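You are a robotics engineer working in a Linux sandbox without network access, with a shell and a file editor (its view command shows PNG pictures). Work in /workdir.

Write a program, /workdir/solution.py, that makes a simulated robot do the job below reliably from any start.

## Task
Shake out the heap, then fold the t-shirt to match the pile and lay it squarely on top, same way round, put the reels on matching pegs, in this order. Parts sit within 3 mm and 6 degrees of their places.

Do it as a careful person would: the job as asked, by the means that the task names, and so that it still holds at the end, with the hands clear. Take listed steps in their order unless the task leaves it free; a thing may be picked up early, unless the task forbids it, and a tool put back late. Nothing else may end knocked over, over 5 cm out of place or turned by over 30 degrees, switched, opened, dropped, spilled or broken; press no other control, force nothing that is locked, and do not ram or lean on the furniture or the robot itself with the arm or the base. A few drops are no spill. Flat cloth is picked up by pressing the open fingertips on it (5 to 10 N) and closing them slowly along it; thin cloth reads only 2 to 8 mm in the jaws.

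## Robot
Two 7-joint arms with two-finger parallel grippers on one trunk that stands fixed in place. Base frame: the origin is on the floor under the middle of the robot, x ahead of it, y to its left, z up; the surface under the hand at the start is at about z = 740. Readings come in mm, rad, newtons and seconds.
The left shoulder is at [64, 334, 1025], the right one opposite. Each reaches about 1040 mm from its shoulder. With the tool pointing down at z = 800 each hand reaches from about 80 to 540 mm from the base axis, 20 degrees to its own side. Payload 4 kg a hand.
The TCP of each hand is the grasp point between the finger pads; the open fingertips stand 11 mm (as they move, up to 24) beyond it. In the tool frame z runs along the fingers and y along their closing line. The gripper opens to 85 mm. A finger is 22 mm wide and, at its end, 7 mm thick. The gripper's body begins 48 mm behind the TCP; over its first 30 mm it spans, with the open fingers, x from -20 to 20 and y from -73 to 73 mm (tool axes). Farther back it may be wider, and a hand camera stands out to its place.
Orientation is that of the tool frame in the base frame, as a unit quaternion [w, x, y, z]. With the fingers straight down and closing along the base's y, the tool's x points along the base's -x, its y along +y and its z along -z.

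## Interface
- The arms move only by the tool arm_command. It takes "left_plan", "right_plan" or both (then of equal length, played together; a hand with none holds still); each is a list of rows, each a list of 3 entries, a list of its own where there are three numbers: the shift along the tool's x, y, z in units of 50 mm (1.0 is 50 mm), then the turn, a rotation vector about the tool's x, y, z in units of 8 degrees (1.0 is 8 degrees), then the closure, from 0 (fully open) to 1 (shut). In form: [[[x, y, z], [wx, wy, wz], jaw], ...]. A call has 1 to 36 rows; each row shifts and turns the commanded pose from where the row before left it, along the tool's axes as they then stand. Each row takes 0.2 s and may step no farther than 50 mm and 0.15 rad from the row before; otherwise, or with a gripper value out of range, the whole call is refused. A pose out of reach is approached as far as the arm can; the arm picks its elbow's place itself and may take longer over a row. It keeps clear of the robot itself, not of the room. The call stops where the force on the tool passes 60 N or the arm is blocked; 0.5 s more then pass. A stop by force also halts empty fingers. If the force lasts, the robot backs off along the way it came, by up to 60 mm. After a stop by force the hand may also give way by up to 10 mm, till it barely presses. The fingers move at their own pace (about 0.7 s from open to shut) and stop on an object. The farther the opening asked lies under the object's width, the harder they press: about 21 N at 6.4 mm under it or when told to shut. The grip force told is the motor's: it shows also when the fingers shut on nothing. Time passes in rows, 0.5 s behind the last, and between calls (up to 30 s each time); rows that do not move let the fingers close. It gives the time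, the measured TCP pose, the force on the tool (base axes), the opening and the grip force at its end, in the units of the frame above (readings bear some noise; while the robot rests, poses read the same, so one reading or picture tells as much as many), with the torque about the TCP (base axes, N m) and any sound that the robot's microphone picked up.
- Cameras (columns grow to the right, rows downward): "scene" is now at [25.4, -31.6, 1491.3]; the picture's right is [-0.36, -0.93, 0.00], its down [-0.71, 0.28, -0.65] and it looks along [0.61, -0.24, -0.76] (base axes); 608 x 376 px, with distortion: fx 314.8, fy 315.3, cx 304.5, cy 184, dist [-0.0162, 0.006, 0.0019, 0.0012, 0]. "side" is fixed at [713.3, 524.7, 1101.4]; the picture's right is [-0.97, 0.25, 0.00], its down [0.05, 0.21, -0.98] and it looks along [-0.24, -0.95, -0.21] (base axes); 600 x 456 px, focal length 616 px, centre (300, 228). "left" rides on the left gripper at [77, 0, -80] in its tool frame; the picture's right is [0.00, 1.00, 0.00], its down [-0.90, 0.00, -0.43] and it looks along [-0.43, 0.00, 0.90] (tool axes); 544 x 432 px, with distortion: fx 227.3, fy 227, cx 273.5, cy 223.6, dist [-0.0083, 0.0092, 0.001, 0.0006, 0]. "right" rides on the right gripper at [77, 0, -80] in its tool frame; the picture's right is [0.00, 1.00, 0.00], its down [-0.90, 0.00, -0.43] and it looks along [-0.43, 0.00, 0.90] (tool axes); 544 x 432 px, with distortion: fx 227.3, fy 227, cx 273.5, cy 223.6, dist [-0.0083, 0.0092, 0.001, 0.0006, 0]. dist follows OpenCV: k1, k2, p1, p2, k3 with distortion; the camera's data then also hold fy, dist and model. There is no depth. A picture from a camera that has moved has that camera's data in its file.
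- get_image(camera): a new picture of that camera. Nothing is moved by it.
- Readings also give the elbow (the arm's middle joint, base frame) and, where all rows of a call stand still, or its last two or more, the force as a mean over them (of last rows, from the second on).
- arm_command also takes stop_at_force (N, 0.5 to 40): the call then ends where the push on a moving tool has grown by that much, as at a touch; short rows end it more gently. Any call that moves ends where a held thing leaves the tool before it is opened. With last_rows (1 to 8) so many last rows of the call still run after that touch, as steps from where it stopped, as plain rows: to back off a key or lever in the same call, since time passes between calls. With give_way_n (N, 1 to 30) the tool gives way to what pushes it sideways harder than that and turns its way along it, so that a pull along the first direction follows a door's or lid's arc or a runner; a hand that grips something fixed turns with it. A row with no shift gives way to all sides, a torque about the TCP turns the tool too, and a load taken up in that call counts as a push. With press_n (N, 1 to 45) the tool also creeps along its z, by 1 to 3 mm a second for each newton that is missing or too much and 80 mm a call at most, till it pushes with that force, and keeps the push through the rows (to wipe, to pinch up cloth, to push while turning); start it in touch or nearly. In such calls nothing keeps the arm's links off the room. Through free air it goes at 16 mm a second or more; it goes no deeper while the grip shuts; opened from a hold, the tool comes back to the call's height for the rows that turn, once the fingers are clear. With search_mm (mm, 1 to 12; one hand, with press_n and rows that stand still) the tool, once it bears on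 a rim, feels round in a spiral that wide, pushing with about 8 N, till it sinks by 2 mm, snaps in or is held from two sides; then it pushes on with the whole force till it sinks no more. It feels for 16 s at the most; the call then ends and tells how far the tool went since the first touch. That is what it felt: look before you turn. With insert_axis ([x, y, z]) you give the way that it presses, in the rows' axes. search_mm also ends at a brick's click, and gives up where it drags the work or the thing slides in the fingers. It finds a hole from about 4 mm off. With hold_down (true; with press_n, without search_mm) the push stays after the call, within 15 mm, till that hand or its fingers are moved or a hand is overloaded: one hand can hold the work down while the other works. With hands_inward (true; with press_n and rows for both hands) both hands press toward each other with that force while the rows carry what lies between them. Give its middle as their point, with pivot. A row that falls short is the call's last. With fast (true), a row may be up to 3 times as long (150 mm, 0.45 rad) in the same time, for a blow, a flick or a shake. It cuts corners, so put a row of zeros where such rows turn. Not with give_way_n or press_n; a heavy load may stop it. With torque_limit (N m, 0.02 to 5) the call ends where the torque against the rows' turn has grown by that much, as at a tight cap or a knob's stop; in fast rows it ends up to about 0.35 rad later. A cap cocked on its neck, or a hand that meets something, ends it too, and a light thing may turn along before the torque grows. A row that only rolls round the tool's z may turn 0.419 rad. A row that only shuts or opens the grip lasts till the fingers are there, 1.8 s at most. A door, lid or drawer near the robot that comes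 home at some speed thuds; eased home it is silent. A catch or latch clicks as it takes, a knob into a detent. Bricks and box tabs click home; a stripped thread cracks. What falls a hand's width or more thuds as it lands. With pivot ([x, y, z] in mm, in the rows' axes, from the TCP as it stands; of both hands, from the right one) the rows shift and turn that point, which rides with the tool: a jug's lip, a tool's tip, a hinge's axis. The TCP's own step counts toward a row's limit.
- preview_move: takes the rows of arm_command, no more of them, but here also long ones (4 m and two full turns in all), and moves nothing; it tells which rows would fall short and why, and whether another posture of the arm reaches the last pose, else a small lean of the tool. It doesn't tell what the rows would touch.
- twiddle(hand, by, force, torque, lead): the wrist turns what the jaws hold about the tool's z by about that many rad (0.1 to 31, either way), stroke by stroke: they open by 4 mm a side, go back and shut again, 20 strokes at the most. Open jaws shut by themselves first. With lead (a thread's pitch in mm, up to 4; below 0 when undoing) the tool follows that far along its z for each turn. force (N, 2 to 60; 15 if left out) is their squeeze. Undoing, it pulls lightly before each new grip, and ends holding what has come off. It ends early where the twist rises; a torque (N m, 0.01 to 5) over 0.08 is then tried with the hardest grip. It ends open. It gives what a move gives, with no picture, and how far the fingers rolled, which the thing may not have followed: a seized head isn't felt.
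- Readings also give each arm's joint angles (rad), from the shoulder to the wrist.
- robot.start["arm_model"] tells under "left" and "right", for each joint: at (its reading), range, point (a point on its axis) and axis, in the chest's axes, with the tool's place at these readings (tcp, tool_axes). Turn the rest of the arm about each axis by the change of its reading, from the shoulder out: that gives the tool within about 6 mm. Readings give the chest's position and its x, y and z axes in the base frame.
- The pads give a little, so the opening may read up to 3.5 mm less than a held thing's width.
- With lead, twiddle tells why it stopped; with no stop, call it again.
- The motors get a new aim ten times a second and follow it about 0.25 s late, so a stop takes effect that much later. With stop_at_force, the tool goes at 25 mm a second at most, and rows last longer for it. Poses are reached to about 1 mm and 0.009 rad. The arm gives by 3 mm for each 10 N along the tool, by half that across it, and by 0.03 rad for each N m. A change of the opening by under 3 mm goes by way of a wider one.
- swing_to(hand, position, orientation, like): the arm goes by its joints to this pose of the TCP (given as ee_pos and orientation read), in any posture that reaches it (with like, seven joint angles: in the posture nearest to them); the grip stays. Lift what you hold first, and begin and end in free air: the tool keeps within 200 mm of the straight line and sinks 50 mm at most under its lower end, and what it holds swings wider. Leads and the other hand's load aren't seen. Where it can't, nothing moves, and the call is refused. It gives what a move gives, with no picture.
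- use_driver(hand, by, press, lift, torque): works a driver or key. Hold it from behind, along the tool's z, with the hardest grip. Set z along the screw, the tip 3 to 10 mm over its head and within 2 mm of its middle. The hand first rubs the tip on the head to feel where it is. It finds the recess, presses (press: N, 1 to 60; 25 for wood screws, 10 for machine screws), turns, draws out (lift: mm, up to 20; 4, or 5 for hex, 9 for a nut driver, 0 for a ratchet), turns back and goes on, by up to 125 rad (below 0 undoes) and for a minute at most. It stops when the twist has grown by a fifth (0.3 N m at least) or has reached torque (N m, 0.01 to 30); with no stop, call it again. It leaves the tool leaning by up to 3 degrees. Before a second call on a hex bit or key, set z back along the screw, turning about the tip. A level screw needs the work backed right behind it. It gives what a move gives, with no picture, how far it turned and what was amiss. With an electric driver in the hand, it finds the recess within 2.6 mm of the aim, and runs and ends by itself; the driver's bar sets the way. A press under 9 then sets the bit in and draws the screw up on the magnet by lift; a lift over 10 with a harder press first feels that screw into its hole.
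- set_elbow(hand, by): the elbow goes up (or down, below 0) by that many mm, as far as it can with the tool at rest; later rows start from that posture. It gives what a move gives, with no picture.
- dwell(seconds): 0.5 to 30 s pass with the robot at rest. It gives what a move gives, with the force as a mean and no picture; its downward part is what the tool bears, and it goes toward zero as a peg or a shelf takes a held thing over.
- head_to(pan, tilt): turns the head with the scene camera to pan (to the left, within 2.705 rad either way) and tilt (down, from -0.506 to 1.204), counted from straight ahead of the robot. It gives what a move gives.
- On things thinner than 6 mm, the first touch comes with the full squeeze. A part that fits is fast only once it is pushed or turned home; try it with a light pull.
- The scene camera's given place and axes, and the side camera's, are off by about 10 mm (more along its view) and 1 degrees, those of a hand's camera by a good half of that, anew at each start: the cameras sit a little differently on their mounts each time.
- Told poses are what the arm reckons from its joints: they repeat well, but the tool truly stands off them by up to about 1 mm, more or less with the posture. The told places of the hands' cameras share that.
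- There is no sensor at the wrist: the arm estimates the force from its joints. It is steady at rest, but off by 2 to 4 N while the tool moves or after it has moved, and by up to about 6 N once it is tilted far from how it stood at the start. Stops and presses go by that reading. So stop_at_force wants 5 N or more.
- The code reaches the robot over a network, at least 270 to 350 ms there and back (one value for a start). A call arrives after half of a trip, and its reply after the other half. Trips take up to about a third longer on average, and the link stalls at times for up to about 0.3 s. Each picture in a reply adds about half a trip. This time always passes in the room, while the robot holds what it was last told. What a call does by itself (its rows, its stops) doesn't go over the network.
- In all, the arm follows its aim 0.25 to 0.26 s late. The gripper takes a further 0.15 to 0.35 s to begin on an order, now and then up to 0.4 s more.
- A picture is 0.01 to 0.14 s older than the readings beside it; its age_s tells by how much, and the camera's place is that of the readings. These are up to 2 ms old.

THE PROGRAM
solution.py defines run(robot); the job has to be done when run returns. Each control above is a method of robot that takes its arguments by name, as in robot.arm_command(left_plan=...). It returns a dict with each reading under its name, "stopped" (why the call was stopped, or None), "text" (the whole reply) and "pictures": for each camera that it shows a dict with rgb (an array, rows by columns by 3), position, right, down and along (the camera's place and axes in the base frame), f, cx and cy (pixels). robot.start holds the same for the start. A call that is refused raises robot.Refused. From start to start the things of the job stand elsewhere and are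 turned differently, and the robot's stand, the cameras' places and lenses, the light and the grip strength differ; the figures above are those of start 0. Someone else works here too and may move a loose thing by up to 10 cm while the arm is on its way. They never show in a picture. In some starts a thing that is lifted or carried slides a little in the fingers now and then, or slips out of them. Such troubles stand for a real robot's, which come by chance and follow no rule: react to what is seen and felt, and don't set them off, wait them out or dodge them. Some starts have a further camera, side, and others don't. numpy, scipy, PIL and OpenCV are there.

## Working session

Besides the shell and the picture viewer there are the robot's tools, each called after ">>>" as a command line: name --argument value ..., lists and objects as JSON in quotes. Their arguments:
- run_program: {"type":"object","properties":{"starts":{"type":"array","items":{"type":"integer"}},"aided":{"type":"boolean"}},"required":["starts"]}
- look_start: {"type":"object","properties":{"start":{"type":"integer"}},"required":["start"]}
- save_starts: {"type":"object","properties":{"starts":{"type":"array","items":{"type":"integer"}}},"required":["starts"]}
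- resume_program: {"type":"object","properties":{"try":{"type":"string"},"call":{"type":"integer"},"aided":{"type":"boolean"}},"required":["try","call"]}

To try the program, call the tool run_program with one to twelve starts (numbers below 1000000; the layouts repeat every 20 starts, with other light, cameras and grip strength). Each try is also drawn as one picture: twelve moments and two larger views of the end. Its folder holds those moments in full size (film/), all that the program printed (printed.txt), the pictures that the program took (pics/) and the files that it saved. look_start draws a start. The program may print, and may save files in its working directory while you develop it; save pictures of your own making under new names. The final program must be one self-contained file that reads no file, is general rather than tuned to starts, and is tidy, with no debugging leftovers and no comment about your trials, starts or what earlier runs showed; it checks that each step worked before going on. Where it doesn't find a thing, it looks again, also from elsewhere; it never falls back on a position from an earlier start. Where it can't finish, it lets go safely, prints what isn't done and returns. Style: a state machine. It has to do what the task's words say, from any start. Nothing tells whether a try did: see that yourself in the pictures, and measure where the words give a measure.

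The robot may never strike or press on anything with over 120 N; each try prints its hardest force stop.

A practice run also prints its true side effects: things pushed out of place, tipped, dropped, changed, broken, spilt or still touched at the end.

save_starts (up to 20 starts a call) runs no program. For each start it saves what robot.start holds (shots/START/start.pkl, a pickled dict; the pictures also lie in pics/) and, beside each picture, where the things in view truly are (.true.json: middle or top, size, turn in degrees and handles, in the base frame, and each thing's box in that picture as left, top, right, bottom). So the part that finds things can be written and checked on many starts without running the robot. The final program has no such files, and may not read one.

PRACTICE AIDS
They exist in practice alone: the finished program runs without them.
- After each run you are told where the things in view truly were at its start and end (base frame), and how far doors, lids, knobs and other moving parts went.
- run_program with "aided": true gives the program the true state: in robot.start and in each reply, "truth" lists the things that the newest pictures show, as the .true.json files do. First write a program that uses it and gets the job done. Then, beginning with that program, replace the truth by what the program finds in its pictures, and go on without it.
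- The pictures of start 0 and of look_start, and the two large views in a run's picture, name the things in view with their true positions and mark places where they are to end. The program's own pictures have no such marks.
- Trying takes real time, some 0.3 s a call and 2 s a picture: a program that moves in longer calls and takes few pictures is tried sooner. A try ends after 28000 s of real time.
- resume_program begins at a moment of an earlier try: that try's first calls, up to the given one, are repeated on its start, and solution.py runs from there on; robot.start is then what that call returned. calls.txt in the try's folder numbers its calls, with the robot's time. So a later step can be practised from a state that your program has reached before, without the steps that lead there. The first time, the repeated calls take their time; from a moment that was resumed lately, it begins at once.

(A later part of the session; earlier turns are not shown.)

```bash
cd /workdir; cat src/e_shirt.py
```

```text
# ---------------------------------------------------------------------------------------------
# Spreading, folding and stacking the shirt
# ---------------------------------------------------------------------------------------------

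TIP_OPENING, TIP_DEPTH = 42.0, 30.0
EDGE_OPENING, EDGE_DEPTH = 38.0, 23.0
HEM_GAP, WIDEST_GAP = 260.0, 435.0
SIDE_CREASE = ((110.0, 86.0), (SHIRT_LENGTH, 83.0))
HEM_LANDING = 20.0
PACKET_OPENING, PACKET_DEPTH = 60.0, 40.0
# The ways of the grips as (run toward the collar, rise, lean): off the table, and down onto the pile.
PACKET_LIFT = ((2 - PACKET_OPENING / 2, 0, 16), (8, 75, 12), (80, 160, 0), (100, 241, 0))
PACKET_LAY = ((190, 200, 0), (190, 148, 5), (104, 114, 15), (40, 56, 28), (0, 23, 35))
PRINT_ON_STACK = (137.0, 0.0)


def lay_down(end, heading, hang, drag):
    """Places through which a hand lays hanging cloth out behind it."""
    run = towards(heading) * (hang + drag)
    return [vec(end - run, TABLE + hang + 25), vec(end - 0.66 * run, TABLE + 0.66 * hang),
            vec(end - 0.33 * run, TABLE + 0.3 * hang), vec(end - 25 * unit(run), TABLE + 22), vec(end, TABLE + 10)]


def fold_over(held, landing, rise, lean):
    """Poses that turn an edge over in an arc, leaning at last so that it drops flat."""
    middle, half = (held + landing) / 2, (held - landing) / 2
    return [vec(middle + half * np.cos(np.pi * t), TABLE + 4 + 0.8 * length(half) * np.sin(np.pi * t) + rise * t,
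                unit(half) * lean * t, 0) for t in (0.22, 0.44, 0.66, 0.86, 1.0)]


class ShirtWork:
    """Knows the pile and the shirt as last seen, and handles the shirt with both hands."""

    def __init__(self, arms, eyes):
        self.arms, self.eyes = arms, eyes
        self.pile = self.bare_pile = self.frame = self.outline = self.hem = self.expected = None
        self.held = []
        self.front_up = False
        self.lane = 0.0

    # Looking

    def find_pile_and_heap(self):
        for pan in (0.1, 0.6, -0.5):
            self.arms.turn_head(pan, 0.87)
            places = [middle_of(o) for o in cloth_outlines(self.eyes.view("scene"), PILE_TOP)]
            for place in sorted(places, key=lambda p: length(p - SHOULDER[LEFT][:2])):
                if self.measure_pile(place):
                    others = [p for p in places if p is not place]
                    self.lane = np.clip(self.pile.place(PILE_LENGTH / 2, 0)[1] - 360, -100, -50)
                    self.expected = others[0] if others else vec(500, self.lane)
                    self.arms.turn_head(-0.12, 0.85)
                    return
        raise Setback("the pile was not found")

    def view_of_pile(self, hand, place, z):
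        """A view that has the whole pile in it and the pile's outline at height z, or None."""
        self.arms.rest(OTHER[hand])
        for _ in range(3):
            outward = bearing(place - SHOULDER[hand][:2])
            view = self.eyes.look(hand, vec(place - 30 * towards(outward), PILE_TOP), 280, yaws=[outward],
                                  lean=15 * towards(outward))
            outlines = cloth_outlines(view, z)
            if not outlines:
                return None
            outline = min(outlines, key=lambda o: length(middle_of(o) - place))
            if in_full_view(view, outline, z):
                return view, outline
            place = middle_of(outline)
        return None

    def measure_pile(self, place):
        seen = self.view_of_pile(RIGHT, place, PILE_LEVEL)
        if seen:
            frame, misfit = folded_frame(seen[1])
            if misfit < 3.8:
                self.pile = frame
                return True
        return False

    def find_pile_again(self):
        if not self.measure_pile(self.pile.place(PILE_LENGTH / 2, 0)):
            self.find_pile_and_heap()

    def pile_from_above(self, z):
        """The left hand's view of the pile and its outline; the camera's error is the same each time."""
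        seen = self.view_of_pile(LEFT, self.pile.place(PILE_LENGTH / 2, 0), z)
        if seen is None:
            raise Setback("the pile does not show from above")
        return seen

    def look_at_shirt(self, distance=390, z=CLOTH_LEVEL):
        self.arms.rest(LEFT)
        place, others = self.expected, [vec(500, self.lane), vec(350, 200), vec(650, 150), vec(400, -350)]
        seen = None
        for _ in range(6):
            view = self.eyes.look(RIGHT, vec(place, TABLE), distance, yaws=[0])
            outlines = cloth_outlines(view, z, self.pile)
            if outlines:
                outline = min(outlines, key=lambda o: length(o - self.expected).min() - np.sqrt(area(o)))
                seen = view, outline
                if in_full_view(view, outline, z) or length(middle_of(outline) - place) < 12:
                    break
                place = middle_of(outline)
            elif others:
                place = others.pop(0)
        if seen is None:
            raise Setback("the shirt was not found")
        self.outline, self.front_up = seen[1], find_print(seen[0]) is not None
        self.expected = middle_of(self.outline)
        return seen[0]

    def survey(self):
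        """Looks at the shirt, for its hem and for whether it lies ready to be folded."""
        view = self.look_at_shirt()
        stretched = len(self.held) == 2 and length(self.held[0] - self.held[1]) > HEM_WIDTH + 20
        self.hem = find_hem(self.outline, np.mean(self.held, 0) if stretched else None)
        self.frame = None if self.hem is None or self.front_up else flat_frame(self.outline, self.hem)
        if self.frame and (abs(self.frame.angle) > 15 or length(self.frame.origin - (290, self.lane)) > 70
                           or is_creased(view, self.frame)):
            self.frame = None

    def follow_shirt(self, unmoved):
        """Looks again and takes the shirt's frame from the part of its outline that should not have changed."""
        self.look_at_shirt(330)
        self.frame, gaps = fit_frame(self.outline, unmoved, self.frame)
        if np.median(gaps) > 4:
            raise Setback("the shirt was pulled out of shape")

    def lowest_tip(self):
        """The corner that hung lowest when the shirt was last held, or else the one that sticks out most."""
        if not self.held or any(length(self.outline - place).min() > 60 for place in self.held):
            return farthest(self.outline, self.outline.mean(0))
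        if len(self.held) == 1:
            return farthest(self.outline, self.held[0])
        line = Frame(self.held[0], bearing(self.held[1] - self.held[0]))
        return self.outline[np.argmax(np.abs(line.local(self.outline)[:, 1]))]

    def sleeve_tips(self):
        """The outermost cloth on both sides at the collar's end of a shirt that was laid along x."""
        near = self.outline[self.outline[:, 0] < self.outline[:, 0].min() + SHIRT_LENGTH / 2]
        return near[[near[:, 1].argmin(), near[:, 1].argmax()]]

    # Gripping

    def pinch(self, poses, opening, top, inward=(0, 0)):
        """Sets the open fingertips on the cloth and closes them along it.

        With inward, the finger on that side keeps its place, so that the shirt is not dragged."""
        arms = self.arms
        sinks = {hand: abs(rotation_of(pose).apply([0, 1, 0])[2]) * opening / 2 for hand, pose in poses.items()}
        if RIGHT not in poses:
            arms.rest(RIGHT)
        for hand, above in sorted(raised(poses)[0].items(), reverse=True):
            if not arms.travel(hand, above):
                raise Setback("a hand cannot get to the shirt")
        hover = {hand: pose + vec(0, 0, max(top, 2 * sinks[hand]) + 10 - sinks[hand], 0, 0, 0)
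                 for hand, pose in poses.items()}
        if arms.move({**hover, "open": opening, "rows": 4}):
            raise Setback("a hand was stopped above the shirt")
        for hand, pose in poses.items():
            arms.move({hand: pose + vec(0, 0, sinks[hand] - 6, 0, 0, 0), "rows": 3}, stop_at_force=6)
        touching = shifted(arms.poses(poses), 0, 0, 1)
        follow = {hand: vec(np.multiply(inward, opening / 2 - 2), -sinks[hand], 0, 0, 0) for hand in poses}
        shares = np.linspace(0.2, 1, 5) if max(map(length, follow.values())) > 4 else [1]
        arms.move(*[{**{hand: pose + share * follow[hand] for hand, pose in touching.items()},
                     "open": opening * (1 - share)} for share in shares], dict.fromkeys(poses))

    def release(self, hands, opening, sweeps=None):
        """Opens the fingers and draws them off the cloth, along the sweeps or else straight back."""
        poses = self.arms.poses(hands)
        self.held = [pose[:2] for pose in poses.values()]
        backs = sweeps or {hand: -36 * rotation_of(pose).apply([0, 0, 1]) for hand, pose in poses.items()}
        clear = {hand: pose + vec(backs[hand], 0, 0, 0) for hand, pose in poses.items()}
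        self.arms.set_opening(hands, opening)
        self.arms.move({**clear, "rows": 3}, shifted(clear, 0, 0, 30), raised(clear)[0])

    def set_down(self):
        """Lowers whatever cloth the hands still hold onto the free middle of the table, and lets it go."""
        poses = self.arms.poses([hand for hand in HANDS if self.arms.opening[hand] == 0])
        if poses:
            middle = np.mean([pose[:2] for pose in poses.values()], 0)
            high = max(pose[2] for pose in poses.values()) + 30
            self.expected = vec(480, self.lane)
            for place, z in ((middle, high), (self.expected, high), (self.expected, TABLE + 45)):
                aims = {hand: vec(place + 0.85 * (pose[:2] - middle), z, pose[3:]) for hand, pose in poses.items()}
                self.arms.move(settle(aims)[0])
            self.release(list(poses), 60)
        self.held = []

    def carry(self, *stops, pace=GENTLE):
        stopped = self.arms.move(*stops, pace=pace)
        if stopped:
            raise Setback("the hands were stopped with the shirt: " + stopped)

    def shake(self, hands):
        poses = self.arms.poses(hands)
        self.carry(*[shifted(poses, 0, 0, dip) for dip in (-100, -100, 0, 0, -100, -100, 0)], pace=FAST)

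    def tip_grip(self, tip, inward=None):
        """Where the fingers come down on a corner, and the bearing that they close along."""
        inward = inward_at(self.outline, tip) if inward is None else inward
        return tip + inward * (TIP_DEPTH - TIP_OPENING / 2), bearing(inward)

    # Spreading

    def hanging_path(self, place, closing, rise=190):
        """Poses of the left hand that lift the shirt from this place and lay it down drawn out."""
        top, end = vec(630, self.lane - 170, TABLE + 490), vec(310, self.lane + 130, TABLE + 25)
        turn = wrap(bearing(top - end) - closing)
        path = [vec(place, TABLE, 0, 0, 0), vec(place, TABLE + rise, 0, 0, 0)]
        path += [vec(top[:2] + (end - top)[:2] * t, top[2] + (end - top)[2] * min(1, t / 0.9), 0, 0, turn)
                 for t in (0, 0.3, 0.6, 0.9, 1)]
        return plan_grips([path], [closing], [LEFT])[0]

    def shake_from_one_hand(self, stops):
        self.carry(*stops[1:3], pace=BRISK)
        self.shake([LEFT])
        self.carry(*stops[3:])
        start, end = stops[2][LEFT][:2], stops[-1][LEFT][:2]
        self.release([LEFT], 60, {LEFT: vec(25 * unit(end - start), 5)})
        self.expected = (start + end) / 2

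    def shake_by_top(self, base=TABLE, rise=190):
        """Shakes the shirt out by its topmost cloth, so that one of its corners comes to hang alone."""
        arms = self.arms
        centre, sides, angle = cv2.minAreaRect(self.outline.astype(np.float32))
        stops = self.hanging_path(vec(centre), angle + 90 * (sides[0] > sides[1]), rise)
        arms.rest(RIGHT)
        if not arms.travel(LEFT, shifted(stops[0], 0, 0, 190)[LEFT]):
            raise Setback("the hand cannot get to the heap")
        for height in (36, 20, 8):
            arms.move({**shifted(stops[0], 0, 0, base - TABLE + 80), "open": FULL_OPENING, "rows": 4})
            arms.move(shifted(stops[0], 0, 0, base - TABLE + height), stop_at_force=10)
            arms.set_opening([LEFT], 0)
            if arms.width(LEFT) > 1:
                break
        self.shake_from_one_hand(stops)

    def shake_by_one_tip(self, tip):
        stops = self.hanging_path(*self.tip_grip(tip))
        self.pinch(stops[0], TIP_OPENING, top=25)
        self.shake_from_one_hand(stops)

    def pair_paths(self, places, middles, heading, gap, turns):
        """Paths that lift two grips, left first, and take them side by side through these middles."""
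        first = wrap(bearing(places[0] - places[1]) - 90)
        half = vec((np.mean(places, 0) + middles[0][:2]) / 2, (TABLE + 130 + middles[0][2]) / 2)
        paths = []
        for place, side, turn in zip(places, (90, -90), turns):
            beside = (gap + length(places[0] - places[1])) / 4 * towards((first + heading) / 2 + side)
            paths.append([vec(place, TABLE, 0, 0, 0), vec(place, TABLE + 130, 0, 0, 0),
                          vec(half + vec(beside, 0), 0, 0, turn / 2)]
                         + [vec(m + vec(gap / 2 * towards(heading + side), 0), 0, 0, turn) for m in middles])
        return paths

    def lay_from_pair(self, stops, heading):
        self.carry(*stops)
        poses = self.arms.poses()
        middle = np.mean([pose[:2] for pose in poses.values()], 0)
        self.release(HANDS, 40, {hand: vec(25 * unit(towards(heading) + 0.6 * unit(pose[:2] - middle)), 4)
                                 for hand, pose in poses.items()})
        self.expected = middle - 170 * towards(heading)

    def shake_by_two_tips(self, tips):
        """Stretches the shirt between two corners, shakes it and lays it out."""
        gap = min(1.03 * length(tips[0] - tips[1]), WIDEST_GAP)
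        middles = [vec(560, self.lane, TABLE + 320)] + lay_down(vec(330, self.lane), 180, 290, 40)
        plans = []
        for pair in (tips, tips[::-1]):
            places, closings = zip(*map(self.tip_grip, pair))
            turn = -wrap(bearing(pair[0] - pair[1]) - 90)
            if abs(turn) < 115:
                plans.append(plan_grips(self.pair_paths(places, middles, 0, gap, (turn, turn)), closings, HANDS))
        stops, _ = min(plans, key=lambda plan: plan[1])
        self.pinch(stops[0], TIP_OPENING, top=15)
        self.carry(*stops[1:4], pace=BRISK)
        self.shake(HANDS)
        self.lay_from_pair(stops[4:], 180)

    def hang_by_hem(self, shaking):
        """Lifts the shirt by its hem and lays it front down; tells whether along x, or else sideways."""
        edge = unit(self.hem[1] - self.hem[0])
        grips = [self.tip_grip(corner, unit(turned(edge, 90) + way * edge)) for corner, way in zip(self.hem, (1, -1))]
        angle = wrap(bearing(edge) - 90)
        overturned = abs(angle) > (65 if self.front_up else 115)
        places, closings = zip(*(grips if overturned else grips[::-1]))
        turn = -wrap(bearing(places[0] - places[1]) - 90)
        turns = turn + overturned * vec(90, -90)
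        middles = [vec(430, self.lane, TABLE + 410)] + lay_down(vec(675, self.lane), 0, 360, 55)
        stops, _ = plan_grips(self.pair_paths(places, middles, 0, HEM_GAP, turns), closings, HANDS)
        self.pinch(stops[0], TIP_OPENING, top=12)
        self.carry(*stops[1:4], pace=BRISK)
        if shaking:
            self.shake(HANDS)
        if find_print(self.eyes.view("scene")) is None:
            self.lay_from_pair(stops[4:], 0)
            return True
        middles = [vec(460, self.lane - 110, TABLE + 410)] + lay_down(vec(470, self.lane + 160), 90, 360, 10)
        stops = stops[3:4]
        for middle, heading in zip(middles, [-45] + [-90] * 5):
            aims = {}
            for hand, closing, turn, side in zip(HANDS, closings, turns, (90, -90)):
                squared = wrap(-closing - turn, 180) * heading / -90
                aims[hand] = vec(middle + vec(HEM_GAP / 2 * towards(heading + side), 0), 0, 0,
                                 stops[0][hand][5] + heading + squared)
            stops.append(settle(aims, before=stops[-1])[0])
        self.lay_from_pair(stops[1:], 90)
        return False

    # Folding

    def fold_side(self, side):
        """Folds a sleeve and the strip below it onto the back; side is the sign of their u."""
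        frame = self.frame
        d, out = (frame.local(self.outline) * (1, side)).T

        def edge(at):
            return min(out[np.abs(d - k) < 3].max(initial=0) for k in (at - 9, at, at + 9))

        sleeve_d = max(range(80, 150, 3), key=lambda at: edge(at) - 0.2 * abs(at - 105))
        hem_d = d[(out > 90) & (out < 135)].max() - 17
        ends = [frame.place(at, side * u) for at, u in SIDE_CREASE]
        crease = Frame(ends[0], bearing(ends[1] - ends[0]))
        paths = []
        for at in (sleeve_d, hem_d):
            held = frame.place(at, side * (edge(at) - EDGE_DEPTH))
            landing = crease.place(*crease.local(held) * (1, -1))
            paths.append([vec(held + side * frame.across * EDGE_OPENING / 2, TABLE, 0, 0, 0)]
                         + fold_over(held, landing, 14 if side > 0 else 18, 35))
        stops, _ = plan_grips(paths, [frame.angle + 90] * 2)
        self.pinch(stops[0], EDGE_OPENING, top=12, inward=-side * frame.across)
        self.carry(*[{**stop, "rows": 2} for stop in stops[1:]])
        self.release(HANDS, 26)

        self.follow_shirt(frame.local(self.outline)[out < 55][::3])
        if not 66 < (self.frame.local(self.outline)[:, 1] * side).max() < 104:
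            raise Setback("a side of the shirt did not fold in")

    def pat_sleeves(self):
        """Presses the folded-in sleeves flat with the open fingertips."""
        arms, frame = self.arms, self.frame
        for d in (75, 120):
            poses = plan_grips([[vec(frame.place(d, 0), TABLE, 0, 0, 0)]], [frame.angle + 90], [RIGHT])[0][0]
            above = raised(poses)[0]
            if length(arms.pose(RIGHT) - above[RIGHT]) > 70:
                arms.travel(RIGHT, above[RIGHT])
            arms.move({**shifted(poses, 0, 0, 45), "open": 52, "rows": 4})
            arms.move({**poses, "rows": 3}, stop_at_force=5)
            arms.move({**shifted(poses, 0, 0, 45), "rows": 3}, above)
        self.follow_shirt(frame.local(self.outline)[::3])

    def fold_across(self):
        """Folds the hem up to the shoulders, which leaves the collar underneath."""
        frame = self.frame
        d, u = frame.local(self.outline).T
        band = u[(d > SHIRT_LENGTH - 45) & (d < SHIRT_LENGTH - 10)]
        middle, half = (band.max() + band.min()) / 2, max(54, np.ptp(band) / 2 - 19)
        paths = []
        for at in (half, -half):
            held = frame.place(d[np.abs(u - middle - at) < 12].max() - 30, middle + at)
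            paths.append([vec(held + 20 * frame.along, TABLE, 0, 0, 0)]
                         + fold_over(held, frame.place(HEM_LANDING + 30, at), 26, 35))
        stops, _ = plan_grips(paths, [frame.angle] * 2, HANDS)
        self.pinch(stops[0], 40, top=20, inward=-frame.along)
        self.carry(*[{**stop, "rows": 2} for stop in stops[1:]])
        self.release(HANDS, 28)
        self.expected = frame.place(PILE_LENGTH / 2, 0)

    def measure_packet(self):
        """Checks the folded shirt and takes its frame from its collar and the middle of its fold."""
        self.look_at_shirt(260, TABLE + 10)
        whole, misfit = folded_frame(self.outline, [self.frame.angle])
        neck = find_neck(self.outline, whole)
        d, u = whole.local(self.outline).T
        band = u[(d > d.max() - 50) & (d < d.max() - 15)]
        angle = bearing(whole.place(d.max() - 32, (band.max() + band.min()) / 2) - neck)
        self.frame = Frame(neck - NECK_DIP * towards(angle), angle)
        size = np.ptp(self.frame.local(self.outline), axis=0)
        if misfit > 4 or np.abs(size - (PILE_LENGTH + 4, PILE_WIDTH + 6)).max() > 20:
            raise Setback("the folded shirt does not match the pile")

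    # Stacking

    def stack(self):
        """Lifts the folded shirt by its fold and draws it, collar up, over the pile's collar end onto the pile."""
        frame, pile = self.frame, self.pile
        d, u = frame.local(self.outline).T
        half = np.ptp(u[(d > d.max() - 50) & (d < d.max() - 15)]) / 2 - 18
        fold = np.mean([d[np.abs(u - at) < 12].max() for at in (half, -half)])
        turn = wrap(pile.angle - frame.angle + 180)
        inward, outward = -frame.along, -pile.along
        paths = []
        for at, apart in ((half, -8), (-half, 12)):
            held = frame.place(fold - PACKET_DEPTH, at)
            goal = pile.place((PILE_LENGTH + fold) / 2 - PACKET_DEPTH + 14, 2.5 - 1.03 * at)
            lift = [vec(held + inward * run, TABLE + rise, inward * lean + frame.across * apart, 0)
                    for run, rise, lean in PACKET_LIFT]
            lay = [vec(goal + outward * run, PILE_TOP + rise, outward * lean - pile.across * apart, turn)
                   for run, rise, lean in PACKET_LAY]
            paths.append(lift + lay)
        stops, _ = plan_grips(paths, [frame.angle] * 2, HANDS)
        for pose in stops[-1].values():
            # A hand that cannot lean so far pulls the cloth a little farther, and may end a little lower.
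            pose[:3] += (1 - pose[3:5] @ outward / 35) * vec(4 * outward, -2)
        self.pinch(stops[0], PACKET_OPENING, top=30)
        self.carry(*[{**stop, "rows": 12 if k == 3 else 3} for k, stop in enumerate(stops[1:])])
        self.release(HANDS, 30, dict.fromkeys(HANDS, vec(pile.along * 45, 5)))

    def check_stack(self):
        """Whether the shirt is on the pile at all, and its worst flaw as a share of what is allowed."""
        view, self.outline = self.pile_from_above(STACK_LEVEL)
        pixel = find_print(view)
        spot = None if pixel is None else view.on_level(pixel, STACK_LEVEL + 8)
        if spot is None or length(spot - middle_of(self.outline)) > PILE_LENGTH / 2:
            return area(self.outline) > 0.96 * area(self.bare_pile), np.inf
        pile, _ = folded_frame(self.bare_pile, [self.pile.angle])
        stack, misfit = folded_frame(self.outline, [pile.angle])
        below, above = pile.local(self.bare_pile), pile.local(self.outline)
        overhang = vec(above.max(0) - below.max(0), below.min(0) - above.min(0)).max()
        shift = length(stack.place(PILE_LENGTH / 2, 0) - pile.place(PILE_LENGTH / 2, 0))
        d, u = stack.local(self.outline).T
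        sides = [side * u[(side * u > 0) & (d > 25) & (d < PILE_LENGTH - 20)] for side in (1, -1)]
        sticking_out = max(side.max() - np.median(side) for side in sides)
        collar_off = abs(pile.local(find_neck(self.outline, stack))[1])
        print_off = np.abs(pile.local(spot) - PRINT_ON_STACK)
        return True, max(abs(wrap(stack.angle - pile.angle)) / 7, overhang / 22, shift / 18, misfit / 6,
                         sticking_out / 15, collar_off / 21, *print_off / (35, 18))
```

```bash
cd /workdir; cat src/c_cloth.py src/d_eyes.py src/g_job.py
```

```text
# ---------------------------------------------------------------------------------------------
# Cloth. In a garment's own frame, d runs from the collar's corners toward the hem and u across.
# ---------------------------------------------------------------------------------------------

SHIRT_LENGTH, HEM_WIDTH = 385.0, 282.0
NECK_DIP, NECK_CORNER, SHOULDER_SEAM = 14.0, (0.0, 48.0), (46.0, 122.0)
CLOTH_LEVEL = TABLE + 4
PILE_TOP = TABLE + 41
PILE_LEVEL, STACK_LEVEL = PILE_TOP - 13, PILE_TOP + 10
PILE_LENGTH, PILE_WIDTH = 195.0, 172.0
CLOTH_GRID = Grid((150, -520), (900, 560), 2.0)


class Frame:
    """A garment's frame on the table."""

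    def __init__(self, origin, angle):
        self.origin, self.angle = np.array(origin, float), wrap(angle)
        self.along, self.across = towards(angle), towards(angle + 90)

    def place(self, d, u):
        return self.origin + d * self.along + u * self.across

    def local(self, places):
        return turned(places - self.origin, -self.angle)


def teal(view):
    """How much each pixel has the colour of the shirts, from 0 to 1."""
    red, green, blue = np.moveaxis(np.log(view.colour + 4), -1, 0)
    return np.clip((green - red) / 0.44, 0, 1) * (np.abs(green - blue) < 0.22)


def cloth_outlines(view, z=CLOTH_LEVEL, without=None):
    """The outlines of cloth at height z, leaving out the pile that has this frame."""
    image = teal(view)
    if without:
        box = [vec(without.place(d, u), height) for d in (-12, PILE_LENGTH + 12)
               for u in (-PILE_WIDTH / 2 - 14, PILE_WIDTH / 2 + 14) for height in (TABLE, PILE_TOP)]
        cv2.fillConvexPoly(image, cv2.convexHull(view.pixels(np.array(box)).astype(np.int32)), 0)
    mask = (view.plan(image, CLOTH_GRID, z) > 0.5).astype(np.uint8)
    return CLOTH_GRID.outlines(cv2.morphologyEx(mask, cv2.MORPH_OPEN, disc(2)), 6000)


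def in_full_view(view, outline, z):
    """Whether the outline lies clear of the picture's border and of the open fingers."""
    pixels = view.pixels(at_height(outline, z))
    return pixels.min() > 4 and np.all(pixels.max(0) < (view.rgb.shape[1] - 4, view.centre[1] + 28))


def middle_of(outline):
    return (outline.min(0) + outline.max(0)) / 2


def find_print(view):
    """The pixel where the pale print of the shirt's front shows, with cloth on all sides of it, or None."""
    cloth = teal(view) > 0.5
    light = view.colour[..., 0]
    holes = (binary_fill_holes(cloth) & ~cloth).astype(np.uint8)
    count, labels, stats, middles = cv2.connectedComponentsWithStats(holes)
    for k in range(1, count):
        spot = labels == k
        if 25 < stats[k, cv2.CC_STAT_AREA] < 1300:
            around = (cv2.dilate(spot.astype(np.uint8), disc(4)) > 0) & cloth
            if np.percentile(light[spot], 70) > 1.5 * np.median(light[around]):
                return middles[k]
    return None


def resampled(line, step):
    run = vec(0, np.cumsum(length(np.diff(line, axis=0))))
    stops = np.linspace(0, run[-1], int(run[-1] / step) + 1)
    return np.stack([np.interp(stops, run, line[:, k]) for k in (0, 1)], -1)


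def inward_at(outline, tip, reach=55):
    """The direction from a point of the outline into the cloth."""
    places = Grid.around(tip, reach, 3).places().reshape(-1, 2)
    inside = CLOTH_GRID.sample(CLOTH_GRID.filled(outline), places) * (length(places - tip) < reach)
    return unit(inside @ (places - tip))


def farthest(outline, place):
    return outline[np.argmax(length(outline - place))]


def find_hem(outline, crease=None):
    """The ends of a straight edge as long as the hem with square corners, or None.

    crease is a place where a fold is known to run."""
    line = resampled(np.vstack([outline, outline[:1]]), 3)[:-1]
    ahead, behind = unit(np.roll(line, -10, 0) - line), unit(line - np.roll(line, 10, 0))
    bend = wrap(bearing(ahead) - bearing(behind))
    corners = np.flatnonzero((bend > 45) & (bend == maximum_filter1d(bend, 15, mode="wrap")))
    best = (1.0, None)
    for first, last in itertools.permutations(corners, 2):
        run = np.roll(line, -first, 0)
        count = (last - first) % len(line)
        span = length(run[count] - run[0])
        if not -45 < span - HEM_WIDTH < 20 or count * 3 > 1.3 * span:
            continue
        if crease is not None and length(run[count // 2] - crease) < 60:
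            continue
        edge = Frame(run[0], bearing(run[count - 5] - run[5]))
        local = edge.local(run)
        level, crooked = np.median(local[5:count - 4, 1]), np.std(local[5:count - 4, 1])
        sides = [local[-36:-5], local[count + 6:count + 37]]
        skew = sorted(np.ptp(side[:, 0]) + 99 * (np.ptp(side[:, 1]) < 60) for side in sides)
        ends = np.array([min(sides[0][-8:, 0].mean(), 0), max(sides[1][:8, 0].mean(), local[count, 0])])
        cost = max(skew[1] / 24, crooked / 7, abs(np.ptp(ends) - HEM_WIDTH) / 35)
        if skew[1] > 24:
            ends = np.clip(ends, -6, local[count, 0] + 6)
            cost = max(0.5 + skew[0] / 32, crooked / 2.5, abs(np.ptp(ends) - HEM_WIDTH) / 24)
        best = min(best, (cost, edge.place(ends[:, None], level)), key=lambda entry: entry[0])
    return best[1]


def fit_frame(outline, model, guess):
    """Lays the model's points onto the outline; returns the frame and each point's distance."""
    tree = cKDTree(resampled(np.vstack([outline, outline[:1]]), 0.7))
    middle = model.mean(0)

    def gaps(values):
        return tree.query(values[:2] + turned(model - middle, values[2]))[0]

    values = vec(guess.place(*middle), guess.angle)
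    for scale in (12, 3):
        values = least_squares(gaps, values, loss="cauchy", f_scale=scale, max_nfev=30,
                               jac=lambda v: np.stack([gaps(v + h) - gaps(v - h) for h in np.eye(3) / 2], -1)).x
    return Frame(values[:2] - turned(middle, values[2]), values[2]), gaps(values)


def collar_model(reach):
    """The outline of the collar and of the shoulders, this far to either side."""
    half = np.array([(NECK_DIP, 0), (NECK_DIP - 2, 25), NECK_CORNER, SHOULDER_SEAM])
    line = resampled(np.vstack([half[::-1] * (1, -1), half[1:]]), 4)
    return line[np.abs(line[:, 1]) < reach]


def find_neck(outline, guess):
    """The middle of the collar's edge, from the collar's own shape."""
    return fit_frame(outline, collar_model(62), guess)[0].place(NECK_DIP, 0)


def flat_frame(outline, hem):
    """The frame of a shirt that lies flat and square behind this hem, or None."""
    middle, angle = hem.mean(0), bearing(hem[1] - hem[0]) - 90
    guess = Frame(middle - SHIRT_LENGTH * towards(angle), angle)
    collar, gaps = fit_frame(outline, collar_model(112), guess)
    frame = Frame(collar.origin, bearing(middle - collar.origin))
    square = max(abs(wrap(frame.angle - other)) for other in (angle, collar.angle)) < 6
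    whole = abs(length(middle - frame.origin) - SHIRT_LENGTH) < 16 and length(hem[1] - hem[0]) > HEM_WIDTH - 16
    cornered = all(length(outline - middle - side * frame.across * HEM_WIDTH / 2).min() < 21 for side in (1, -1))
    return frame if square and whole and cornered and np.percentile(gaps, 90) < 5 else None


def is_creased(view, frame):
    """Whether the dark line of a pleat or of a rolled hem shows on the body of a spread shirt."""
    body = Grid((130, -140), (SHIRT_LENGTH, 140), 2.0).places()
    light = np.log(view.read(view.colour, at_height(frame.place(body[..., :1], body[..., 1:]), CLOTH_LEVEL))[..., 1] + 5)
    dark = cv2.GaussianBlur(light, (0, 0), 4) - cv2.GaussianBlur(light, (0, 0), 1.3)
    return np.percentile(dark[10:-11, 10:-10], 99.5) > 0.09


def folded_frame(outline, angles=None):
    """The frame of a folded shirt with this outline, and the mean misfit of its shape."""
    side = PILE_WIDTH / 2
    collar = collar_model(side)
    fold = [(PILE_LENGTH - 6, side - 3), (PILE_LENGTH, 0), (PILE_LENGTH - 6, 3 - side)]
    model = np.vstack([collar, resampled(np.array([collar[-1], *fold, collar[0]]), 5)])
    centre, _, angle = cv2.minAreaRect(outline.astype(np.float32))
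    scaled = centre + (outline - centre) * np.sqrt(abs(area(model) / area(outline)))
    fits = [fit_frame(scaled, model, Frame(centre - PILE_LENGTH / 2 * towards(guess), guess))
            for guess in angles or angle + np.arange(0, 360, 90)]
    return min(((frame, gaps.mean()) for frame, gaps in fits), key=lambda fit: fit[1])


# ---------------------------------------------------------------------------------------------
# Looking with the hands' cameras
# ---------------------------------------------------------------------------------------------

TABLE_GRID = Grid((200, -680), (960, 520), 1.5)
SEARCH_PLACES = [(560, -470), (700, -480), (400, -480), (560, -250), (750, -200), (350, -200), (560, 0)]


class Eyes:
    """Takes pictures; the right hand's camera is calibrated on the reels and does the measuring."""

    def __init__(self, arms):
        self.arms = arms
        self.mounts = {RIGHT: np.zeros(6)}

    def view(self, camera):
        picture = self.arms.robot.get_image(camera=camera)["pictures"][camera]
        return View(picture, self.mounts.get(camera, np.zeros(6)))

    def look(self, hand, target, distance, **stance):
        self.arms.travel(hand, vantage(hand, target, distance, beside=self.arms.poses([OTHER[hand]]), **stance))
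        if self.arms.opening[hand] < FULL_OPENING:
            self.arms.set_opening([hand], FULL_OPENING)
        return self.view(hand)

    def calibrate(self):
        """Finds the reels, calibrates on them and returns the middle of their group."""
        for place in SEARCH_PLACES:
            holes = reel_holes(self.look(RIGHT, vec(place, REEL_TOP), 220), TABLE_GRID)
            if len(holes) < 3:
                continue
            middle = vec(np.median(holes, 0), REEL_TOP)
            outward = bearing(middle - SHOULDER[RIGHT])
            views = [self.look(RIGHT, middle, distance, yaws=[outward + turn], lean=tilt * towards(outward))
                     for distance, turn, tilt in ((170, -115, 0), (130, 0, 22), (110, 110, 0), (260, 40, 10))]
            sightings = [reel_holes(view, Grid.around(middle, 280, 1.5)) for view in views]
            if sum(len(holes) >= 3 for holes in sightings) >= 3:
                mount, misfit = calibrate(views, sightings)
                if misfit < 1.0:
                    self.mounts[RIGHT] = mount
                    return middle[:2]
        raise Setback("the reels were not found, so the camera could not be calibrated")


# ---------------------------------------------------------------------------------------------
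# The job as a state machine
# ---------------------------------------------------------------------------------------------

MOST_SHAKES, MOST_STACKINGS, MOST_REEL_TRIES, MOST_SETBACKS = 60, 6, 12, 30
# The worst flaw of the stack that is let pass at each try, as a share of what is allowed.
PASSABLE_FLAWS = (0.8, 0.85, 1.0)
STEPS = SHAKING, FOLDING, STACKING, PEGGING = (
    "shaking out the heap", "folding the t-shirt", "laying it squarely on the pile", "putting the reels on their pegs")


class Job:
    """Each state does one step, checks it and returns the next state."""

    def __init__(self, robot):
        self.arms = Arms(robot)
        self.eyes = Eyes(self.arms)
        self.shirt = ShirtWork(self.arms, self.eyes)
        self.reels = ReelWork(self.arms, self.eyes)
        self.done = set()
        self.shakes = self.round = self.hem_hangs = self.stackings = self.setbacks = 0
        self.laid_straight = False
        self.peg = self.reel_tries = None
        self.recovery, self.free_hands = self.prepare, self.shirt.set_down

    def run(self):
        state, failures = self.prepare, (Setback, self.arms.robot.Refused)
        while state:
            try:
                state = state()
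            except failures as failure:
                print("Setback:", failure)
                self.setbacks += 1
                with contextlib.suppress(*failures):
                    self.free_hands()
                state = self.recovery if self.setbacks < MOST_SETBACKS else None
        with contextlib.suppress(*failures):
            self.arms.rest(LEFT, RIGHT)
        if len(self.done) < len(STEPS):
            print("Not done:", ", ".join(step for step in STEPS if step not in self.done))

    def prepare(self):
        self.arms.rest(LEFT)
        self.reels.middle = self.eyes.calibrate()
        self.shirt.find_pile_and_heap()
        return self.survey_shirt

    # The shirt

    def survey_shirt(self):
        self.done, self.recovery = set(), self.check_stack if self.stackings else self.survey_shirt
        self.shirt.survey()
        laid_straight, self.laid_straight = self.laid_straight, False
        if self.shirt.frame and self.shakes:
            return self.fold_sides
        self.shakes += 1
        if self.shakes > MOST_SHAKES:
            return None
        if laid_straight:
            return self.shake_by_sleeves
        if self.shirt.hem is not None and self.shakes > 1 and self.hem_hangs < 3:
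            return self.lay_flat
        return self.shake_out

    def shake_out(self):
        """Takes the shirt by the corner that hung lowest, in rounds that begin afresh at its top."""
        shirt, turn = self.shirt, self.round
        self.round, self.hem_hangs = (turn + 1) % 7, 0
        tip = shirt.lowest_tip()
        other = farthest(shirt.outline, tip)
        if turn == 0 and area(shirt.outline) < 55000:
            shirt.shake_by_top()
        elif turn in (1, 6) or length(other - tip) < 345:
            shirt.shake_by_one_tip(tip)
        else:
            shirt.shake_by_two_tips(np.array([tip, other]))
        return self.survey_shirt

    def lay_flat(self):
        self.round = 2
        self.hem_hangs += 1
        self.laid_straight = self.shirt.hang_by_hem(shaking=self.hem_hangs > 1)
        return self.survey_shirt

    def shake_by_sleeves(self):
        """Pleats that stay when the shirt hangs by its hem fall out when it hangs the other way up."""
        tips = self.shirt.sleeve_tips()
        if length(tips[0] - tips[1]) < HEM_WIDTH + 20:
            self.round = 1
            return self.shake_out
        self.shirt.shake_by_two_tips(tips)
        return self.survey_shirt

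    def fold_sides(self):
        self.done.add(SHAKING)
        self.round = self.hem_hangs = 0
        self.shirt.fold_side(1)
        self.shirt.fold_side(-1)
        self.shirt.pat_sleeves()
        return self.fold_across

    def fold_across(self):
        self.shirt.fold_across()
        self.shirt.measure_packet()
        self.done.add(FOLDING)
        return self.stack

    def stack(self):
        self.shirt.find_pile_again()
        self.shirt.bare_pile = self.shirt.pile_from_above(PILE_LEVEL)[1]
        self.stackings += 1
        self.recovery = self.check_stack
        self.shirt.stack()
        return self.check_stack

    def check_stack(self):
        """A shirt that does not lie neatly on the pile is taken off, shaken out and folded afresh."""
        self.recovery = self.survey_shirt
        on_pile, flaw = self.shirt.check_stack()
        if not on_pile:
            return self.survey_shirt
        if flaw > PASSABLE_FLAWS[:self.stackings][-1] and self.stackings < MOST_STACKINGS:
            return self.take_off_pile
        if flaw <= 1:
            self.done |= {SHAKING, FOLDING, STACKING}
        return self.find_pegs

    def take_off_pile(self):
        self.shirt.shake_by_top(base=PILE_TOP, rise=400)
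        self.round = 1
        self.shirt.find_pile_again()
        return self.survey_shirt

    # The reels

    def find_pegs(self):
        self.recovery, self.free_hands = self.find_pegs, self.reels.put_back
        self.arms.rest(LEFT)
        self.reels.find_pegs()
        self.reel_tries = np.zeros(len(self.reels.pegs), int)
        self.recovery = self.find_reels
        return self.find_reels

    def open_pegs(self):
        """The pegs that still wait for their reel, the farthest first."""
        order = np.argsort(-length(self.reels.pegs[:, :2] - SHOULDER[RIGHT][:2]))
        return [peg for peg in order if peg not in self.reels.filled and self.reel_tries[peg] < MOST_REEL_TRIES]

    def find_reels(self):
        self.reels.find_reels(self.open_pegs())
        return self.choose_reel

    def choose_reel(self):
        """Stray reels come first, as they may be in the way; a reel that keeps failing counts as one."""
        pegs = self.open_pegs()
        if not pegs:
            return self.check_reels
        strays = [peg for peg in pegs if self.reels.reel_for(peg) is None or self.reel_tries[peg] % 4 == 3]
        self.peg = (strays or pegs)[0]
        self.reel_tries[self.peg] += 1
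        return self.fetch_stray if strays else self.move_reel

    def move_reel(self):
        self.reels.pick(self.reels.reel_for(self.peg), self.peg)
        self.reels.put(self.peg)
        return self.choose_reel

    def fetch_stray(self):
        found = self.reels.find_stray(self.peg)
        if found is None:
            self.reel_tries[self.peg] += MOST_REEL_TRIES // 3
        elif self.reels.is_seated(self.peg, *found):
            self.reels.filled.add(self.peg)
        else:
            self.reels.stand_up(*found)
        return self.find_reels

    def check_reels(self):
        self.reels.check_pegs()
        if self.open_pegs():
            return self.find_reels
        if len(self.reels.filled) == len(self.reels.pegs):
            self.done.add(PEGGING)
        return None


def run(robot):
    Job(robot).run()
```

```bash
cd /workdir; sed -n 1,110p src/b_vision.py; cat dev/P.py dev/ov2.py dev/ck2.py; ls runs | tail -14
```

```text
# ---------------------------------------------------------------------------------------------
# Pictures
# ---------------------------------------------------------------------------------------------

class Grid:
    """A raster over a level patch of the base frame: rows run along x, columns along y."""

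    def __init__(self, low, high, step):
        self.low, self.step = np.array(low, float), step
        self.shape = tuple(int(n) for n in (np.array(high) - self.low) // step + 1)

    @classmethod
    def around(cls, centre, reach, step):
        return cls(centre[:2] - reach, centre[:2] + reach, step)

    def places(self, cells=None):
        cells = np.moveaxis(np.indices(self.shape), 0, -1) if cells is None else cells
        return self.low + self.step * np.asarray(cells, float)

    def cells(self, places):
        return (np.asarray(places, float) - self.low) / self.step

    def sample(self, image, places):
        cells = self.cells(places).reshape(-1, 2).T
        return map_coordinates(image.astype(np.float32), cells, order=1).reshape(np.shape(places)[:-1])

    def filled(self, outline):
        corners = np.round(self.cells(outline)[:, ::-1] * 16).astype(np.int32)
        return cv2.fillPoly(np.zeros(self.shape, np.uint8), [corners], 1, shift=4) > 0

    def outlines(self, mask, least_area):
        """Anticlockwise outlines of the mask's patches, the largest first."""
        found, _ = cv2.findContours(mask.astype(np.uint8), cv2.RETR_EXTERNAL, cv2.CHAIN_APPROX_NONE)
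        found = [self.places(c[:, 0, ::-1]) for c in found]
        found = [o if area(o) > 0 else o[::-1] for o in found if abs(area(o)) > least_area]
        return sorted(found, key=area, reverse=True)


def area(outline):
    x, y = outline.T
    return (x @ np.roll(y, -1) - y @ np.roll(x, -1)) / 2


def at_height(places, z):
    places = np.asarray(places, float)
    return np.concatenate([places, np.broadcast_to(z, places.shape[:-1])[..., None]], -1)


def disc(radius):
    return cv2.getStructuringElement(cv2.MORPH_ELLIPSE, (2 * radius + 1,) * 2)


class View:
    """A picture and its camera; mount is the camera's true turn (rad) and shift off its told place."""

    def __init__(self, picture, mount=np.zeros(6)):
        self.rgb = picture["rgb"]
        self.told_place = np.array(picture["position"], float)
        self.told_axes = Rotation.from_matrix(np.array([picture[k] for k in ("right", "down", "along")]).T)
        self.focal = vec(picture["f"], picture.get("fy", picture["f"]))
        self.centre = vec(picture["cx"], picture["cy"])
        self.distortion = np.array(picture.get("dist", np.zeros(5)), float)
        self.remount(mount)

    def remount(self, mount):
        self.axes = (self.told_axes * Rotation.from_rotvec(mount[:3])).as_matrix()
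        self.place = self.told_place + self.told_axes.apply(mount[3:])

    def pixels(self, points):
        local = (points - self.place) @ self.axes
        x, y = np.moveaxis(np.clip(local[..., :2] / np.maximum(local[..., 2:], 1e-3), -2.5, 2.5), -1, 0)
        k1, k2, p1, p2, _ = self.distortion
        r2 = x * x + y * y
        gain = 1 + k1 * r2 + k2 * r2 * r2
        return self.centre + self.focal * np.stack([x * gain + 2 * p1 * x * y + p2 * (r2 + 2 * x * x),
                                                    y * gain + 2 * p2 * x * y + p1 * (r2 + 2 * y * y)], -1)

    def on_level(self, pixels, z):
        matrix = np.array([[self.focal[0], 0, self.centre[0]], [0, self.focal[1], self.centre[1]], [0, 0, 1]])
        flat = cv2.undistortPoints(np.reshape(pixels, (-1, 1, 2)).astype(float), matrix, self.distortion)
        rays = at_height(flat[:, 0], 1.0) @ self.axes.T
        return (self.place + rays * (z - self.place[2]) / rays[:, 2:])[:, :2].reshape(np.shape(pixels))

    def read(self, image, points):
        """The image's values where these points show; zero outside of it."""
        pixels = self.pixels(points).astype(np.float32)
        grid = pixels.reshape(-1, pixels.shape[-2], 2)
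        values = cv2.remap(image, grid[..., 0], grid[..., 1], cv2.INTER_LINEAR)
        return values.reshape(pixels.shape[:-1] + image.shape[2:])

    def plan(self, image, grid, z):
        """The image as seen from straight above, for things at height z."""
        return self.read(image, at_height(grid.places(), z))

    def shows(self, points):
        return self.read(np.ones(self.rgb.shape[:2], np.float32), points) > 0.99

    def colour(self):
        """The picture with the cast taken out that the grey table and walls show."""
        rgb = cv2.GaussianBlur(self.rgb.astype(np.float32), (0, 0), 0.6) + 5
        sample = np.log(rgb[::4, ::4].reshape(-1, 3))
        tint = sample - sample.mean(1, keepdims=True)
        grey = (sample.mean(1) > np.log(55)) & (sample.max(1) < np.log(250)) & (np.ptp(tint, axis=1) < 0.33)
        return rgb / np.exp(np.median(tint[grey], 0)).astype(np.float32) if grey.any() else rgb


# ---------------------------------------------------------------------------------------------
import glob,pickle,time,sys
for f in sorted(glob.glob('/workdir/src/[a-z]_*.py')): exec(compile(open(f).read(),f,'exec'))
def load(f): return pickle.load(open(glob.glob(f)[0] if '*' in f else f,'rb'))
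def tr(d,name): return [t for t in d['truth'] or [] if name in t['name']]
def mosaic(ims,cols,out):
    h=max(i.shape[0] for i in ims); w=max(i.shape[1] for i in ims); o=np.zeros((h*((len(ims)-1)//cols+1),w*cols,3),np.uint8)
    for k,i in enumerate(ims): o[k//cols*h:k//cols*h+i.shape[0],k%cols*w:k%cols*w+i.shape[1]]=i
    cv2.imwrite(out,o[:,:,::-1])
from P import *
import os
# ov2.py out cols run-dirs : left views of the stack in the frame of the bare pile, with the check's numbers
ims=[]
for dd in sys.argv[3:]:
  for f in sorted(glob.glob(dd+'/check*.pkl'),key=lambda f:int(f.split('check')[1][:-4])):
    k=int(f.split('check')[1][:-4]); bare,outline,o,a=load(f); d=load(f'{dd}/p{k:02d}_left*'); v=View(d['pic'])
    P,_=folded_frame(bare,[a]); F,mis=folded_frame(outline,[P.angle]); B,L=P.local(bare),P.local(outline); px_=find_print(v)
    D,U=np.meshgrid(np.arange(-40,240,.9),np.arange(130,-130,-.9),indexing='ij'); pl=P.place(D[...,None],U[...,None])
    im=v.read(v.rgb,at_height(pl,PILE_TOP+10)); im=np.clip(im.astype(float)*150/np.percentile(im,75).clip(60),0,255).astype(np.uint8)
    px=lambda L:np.stack([(130-L[:,1])/.9,(L[:,0]+40)/.9],-1).astype(np.int32)
    cv2.polylines(im,[px(B)],True,(255,0,0),1); s=''
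    t=tr(d,'mended')
    if t:
        t=t[0]; T=max(tr(d,'folded'),key=lambda t:t['centre'][2]); TF=Frame(T['centre'][:2],T['yaw']-90)
        s=f"| T c {TF.local(np.array(t['centre'][:2])).round()} neck {TF.local(np.array(t['neck'][:2])).round()} z{t['neck'][2]:.0f} top {t['top_z']:.0f} size {t.get('size')} yaw {t.get('yaw')}"
    print(dd[-2:],k,'shift',(P.local(F.place(97.5,0))-(97.5,0)).round(),'ang',round(wrap(F.angle-P.angle),1),'mis',round(mis,1),'over',(B.min(0)-L.min(0)).round(),(L.max(0)-B.max(0)).round(),'print',None if px_ is None else P.local(v.on_level(px_,STACK_LEVEL+8)).round(),s)
    cv2.putText(im,dd.split('start')[1]+f'/{k}',(3,12),0,0.45,(255,255,0)); ims.append(im)
mosaic(ims,int(sys.argv[2]),sys.argv[1])
from P import *
for dd in sys.argv[1:]:
  for f in sorted(glob.glob(dd+'/check*.pkl'),key=lambda f:int(f.split('check')[1][:-4])):
    k=int(f.split('check')[1][:-4]); bare,outline,o,a=load(f); d=load(f'{dd}/p{k:02d}_left*')
    w=ShirtWork(None,None); w.pile=Frame(o,a); w.bare_pile=bare; w.pile_from_above=lambda z:(View(d['pic']),outline)
    print(dd.split('start')[1],round(w.check_stack()[1],2),end=' | ')
018_start111
018_start116
019_start208
019_start209
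019_start210
019_start211
019_start212
019_start213
019_start214
019_start215
019_start216
019_start217
019_start218
019_start219
```

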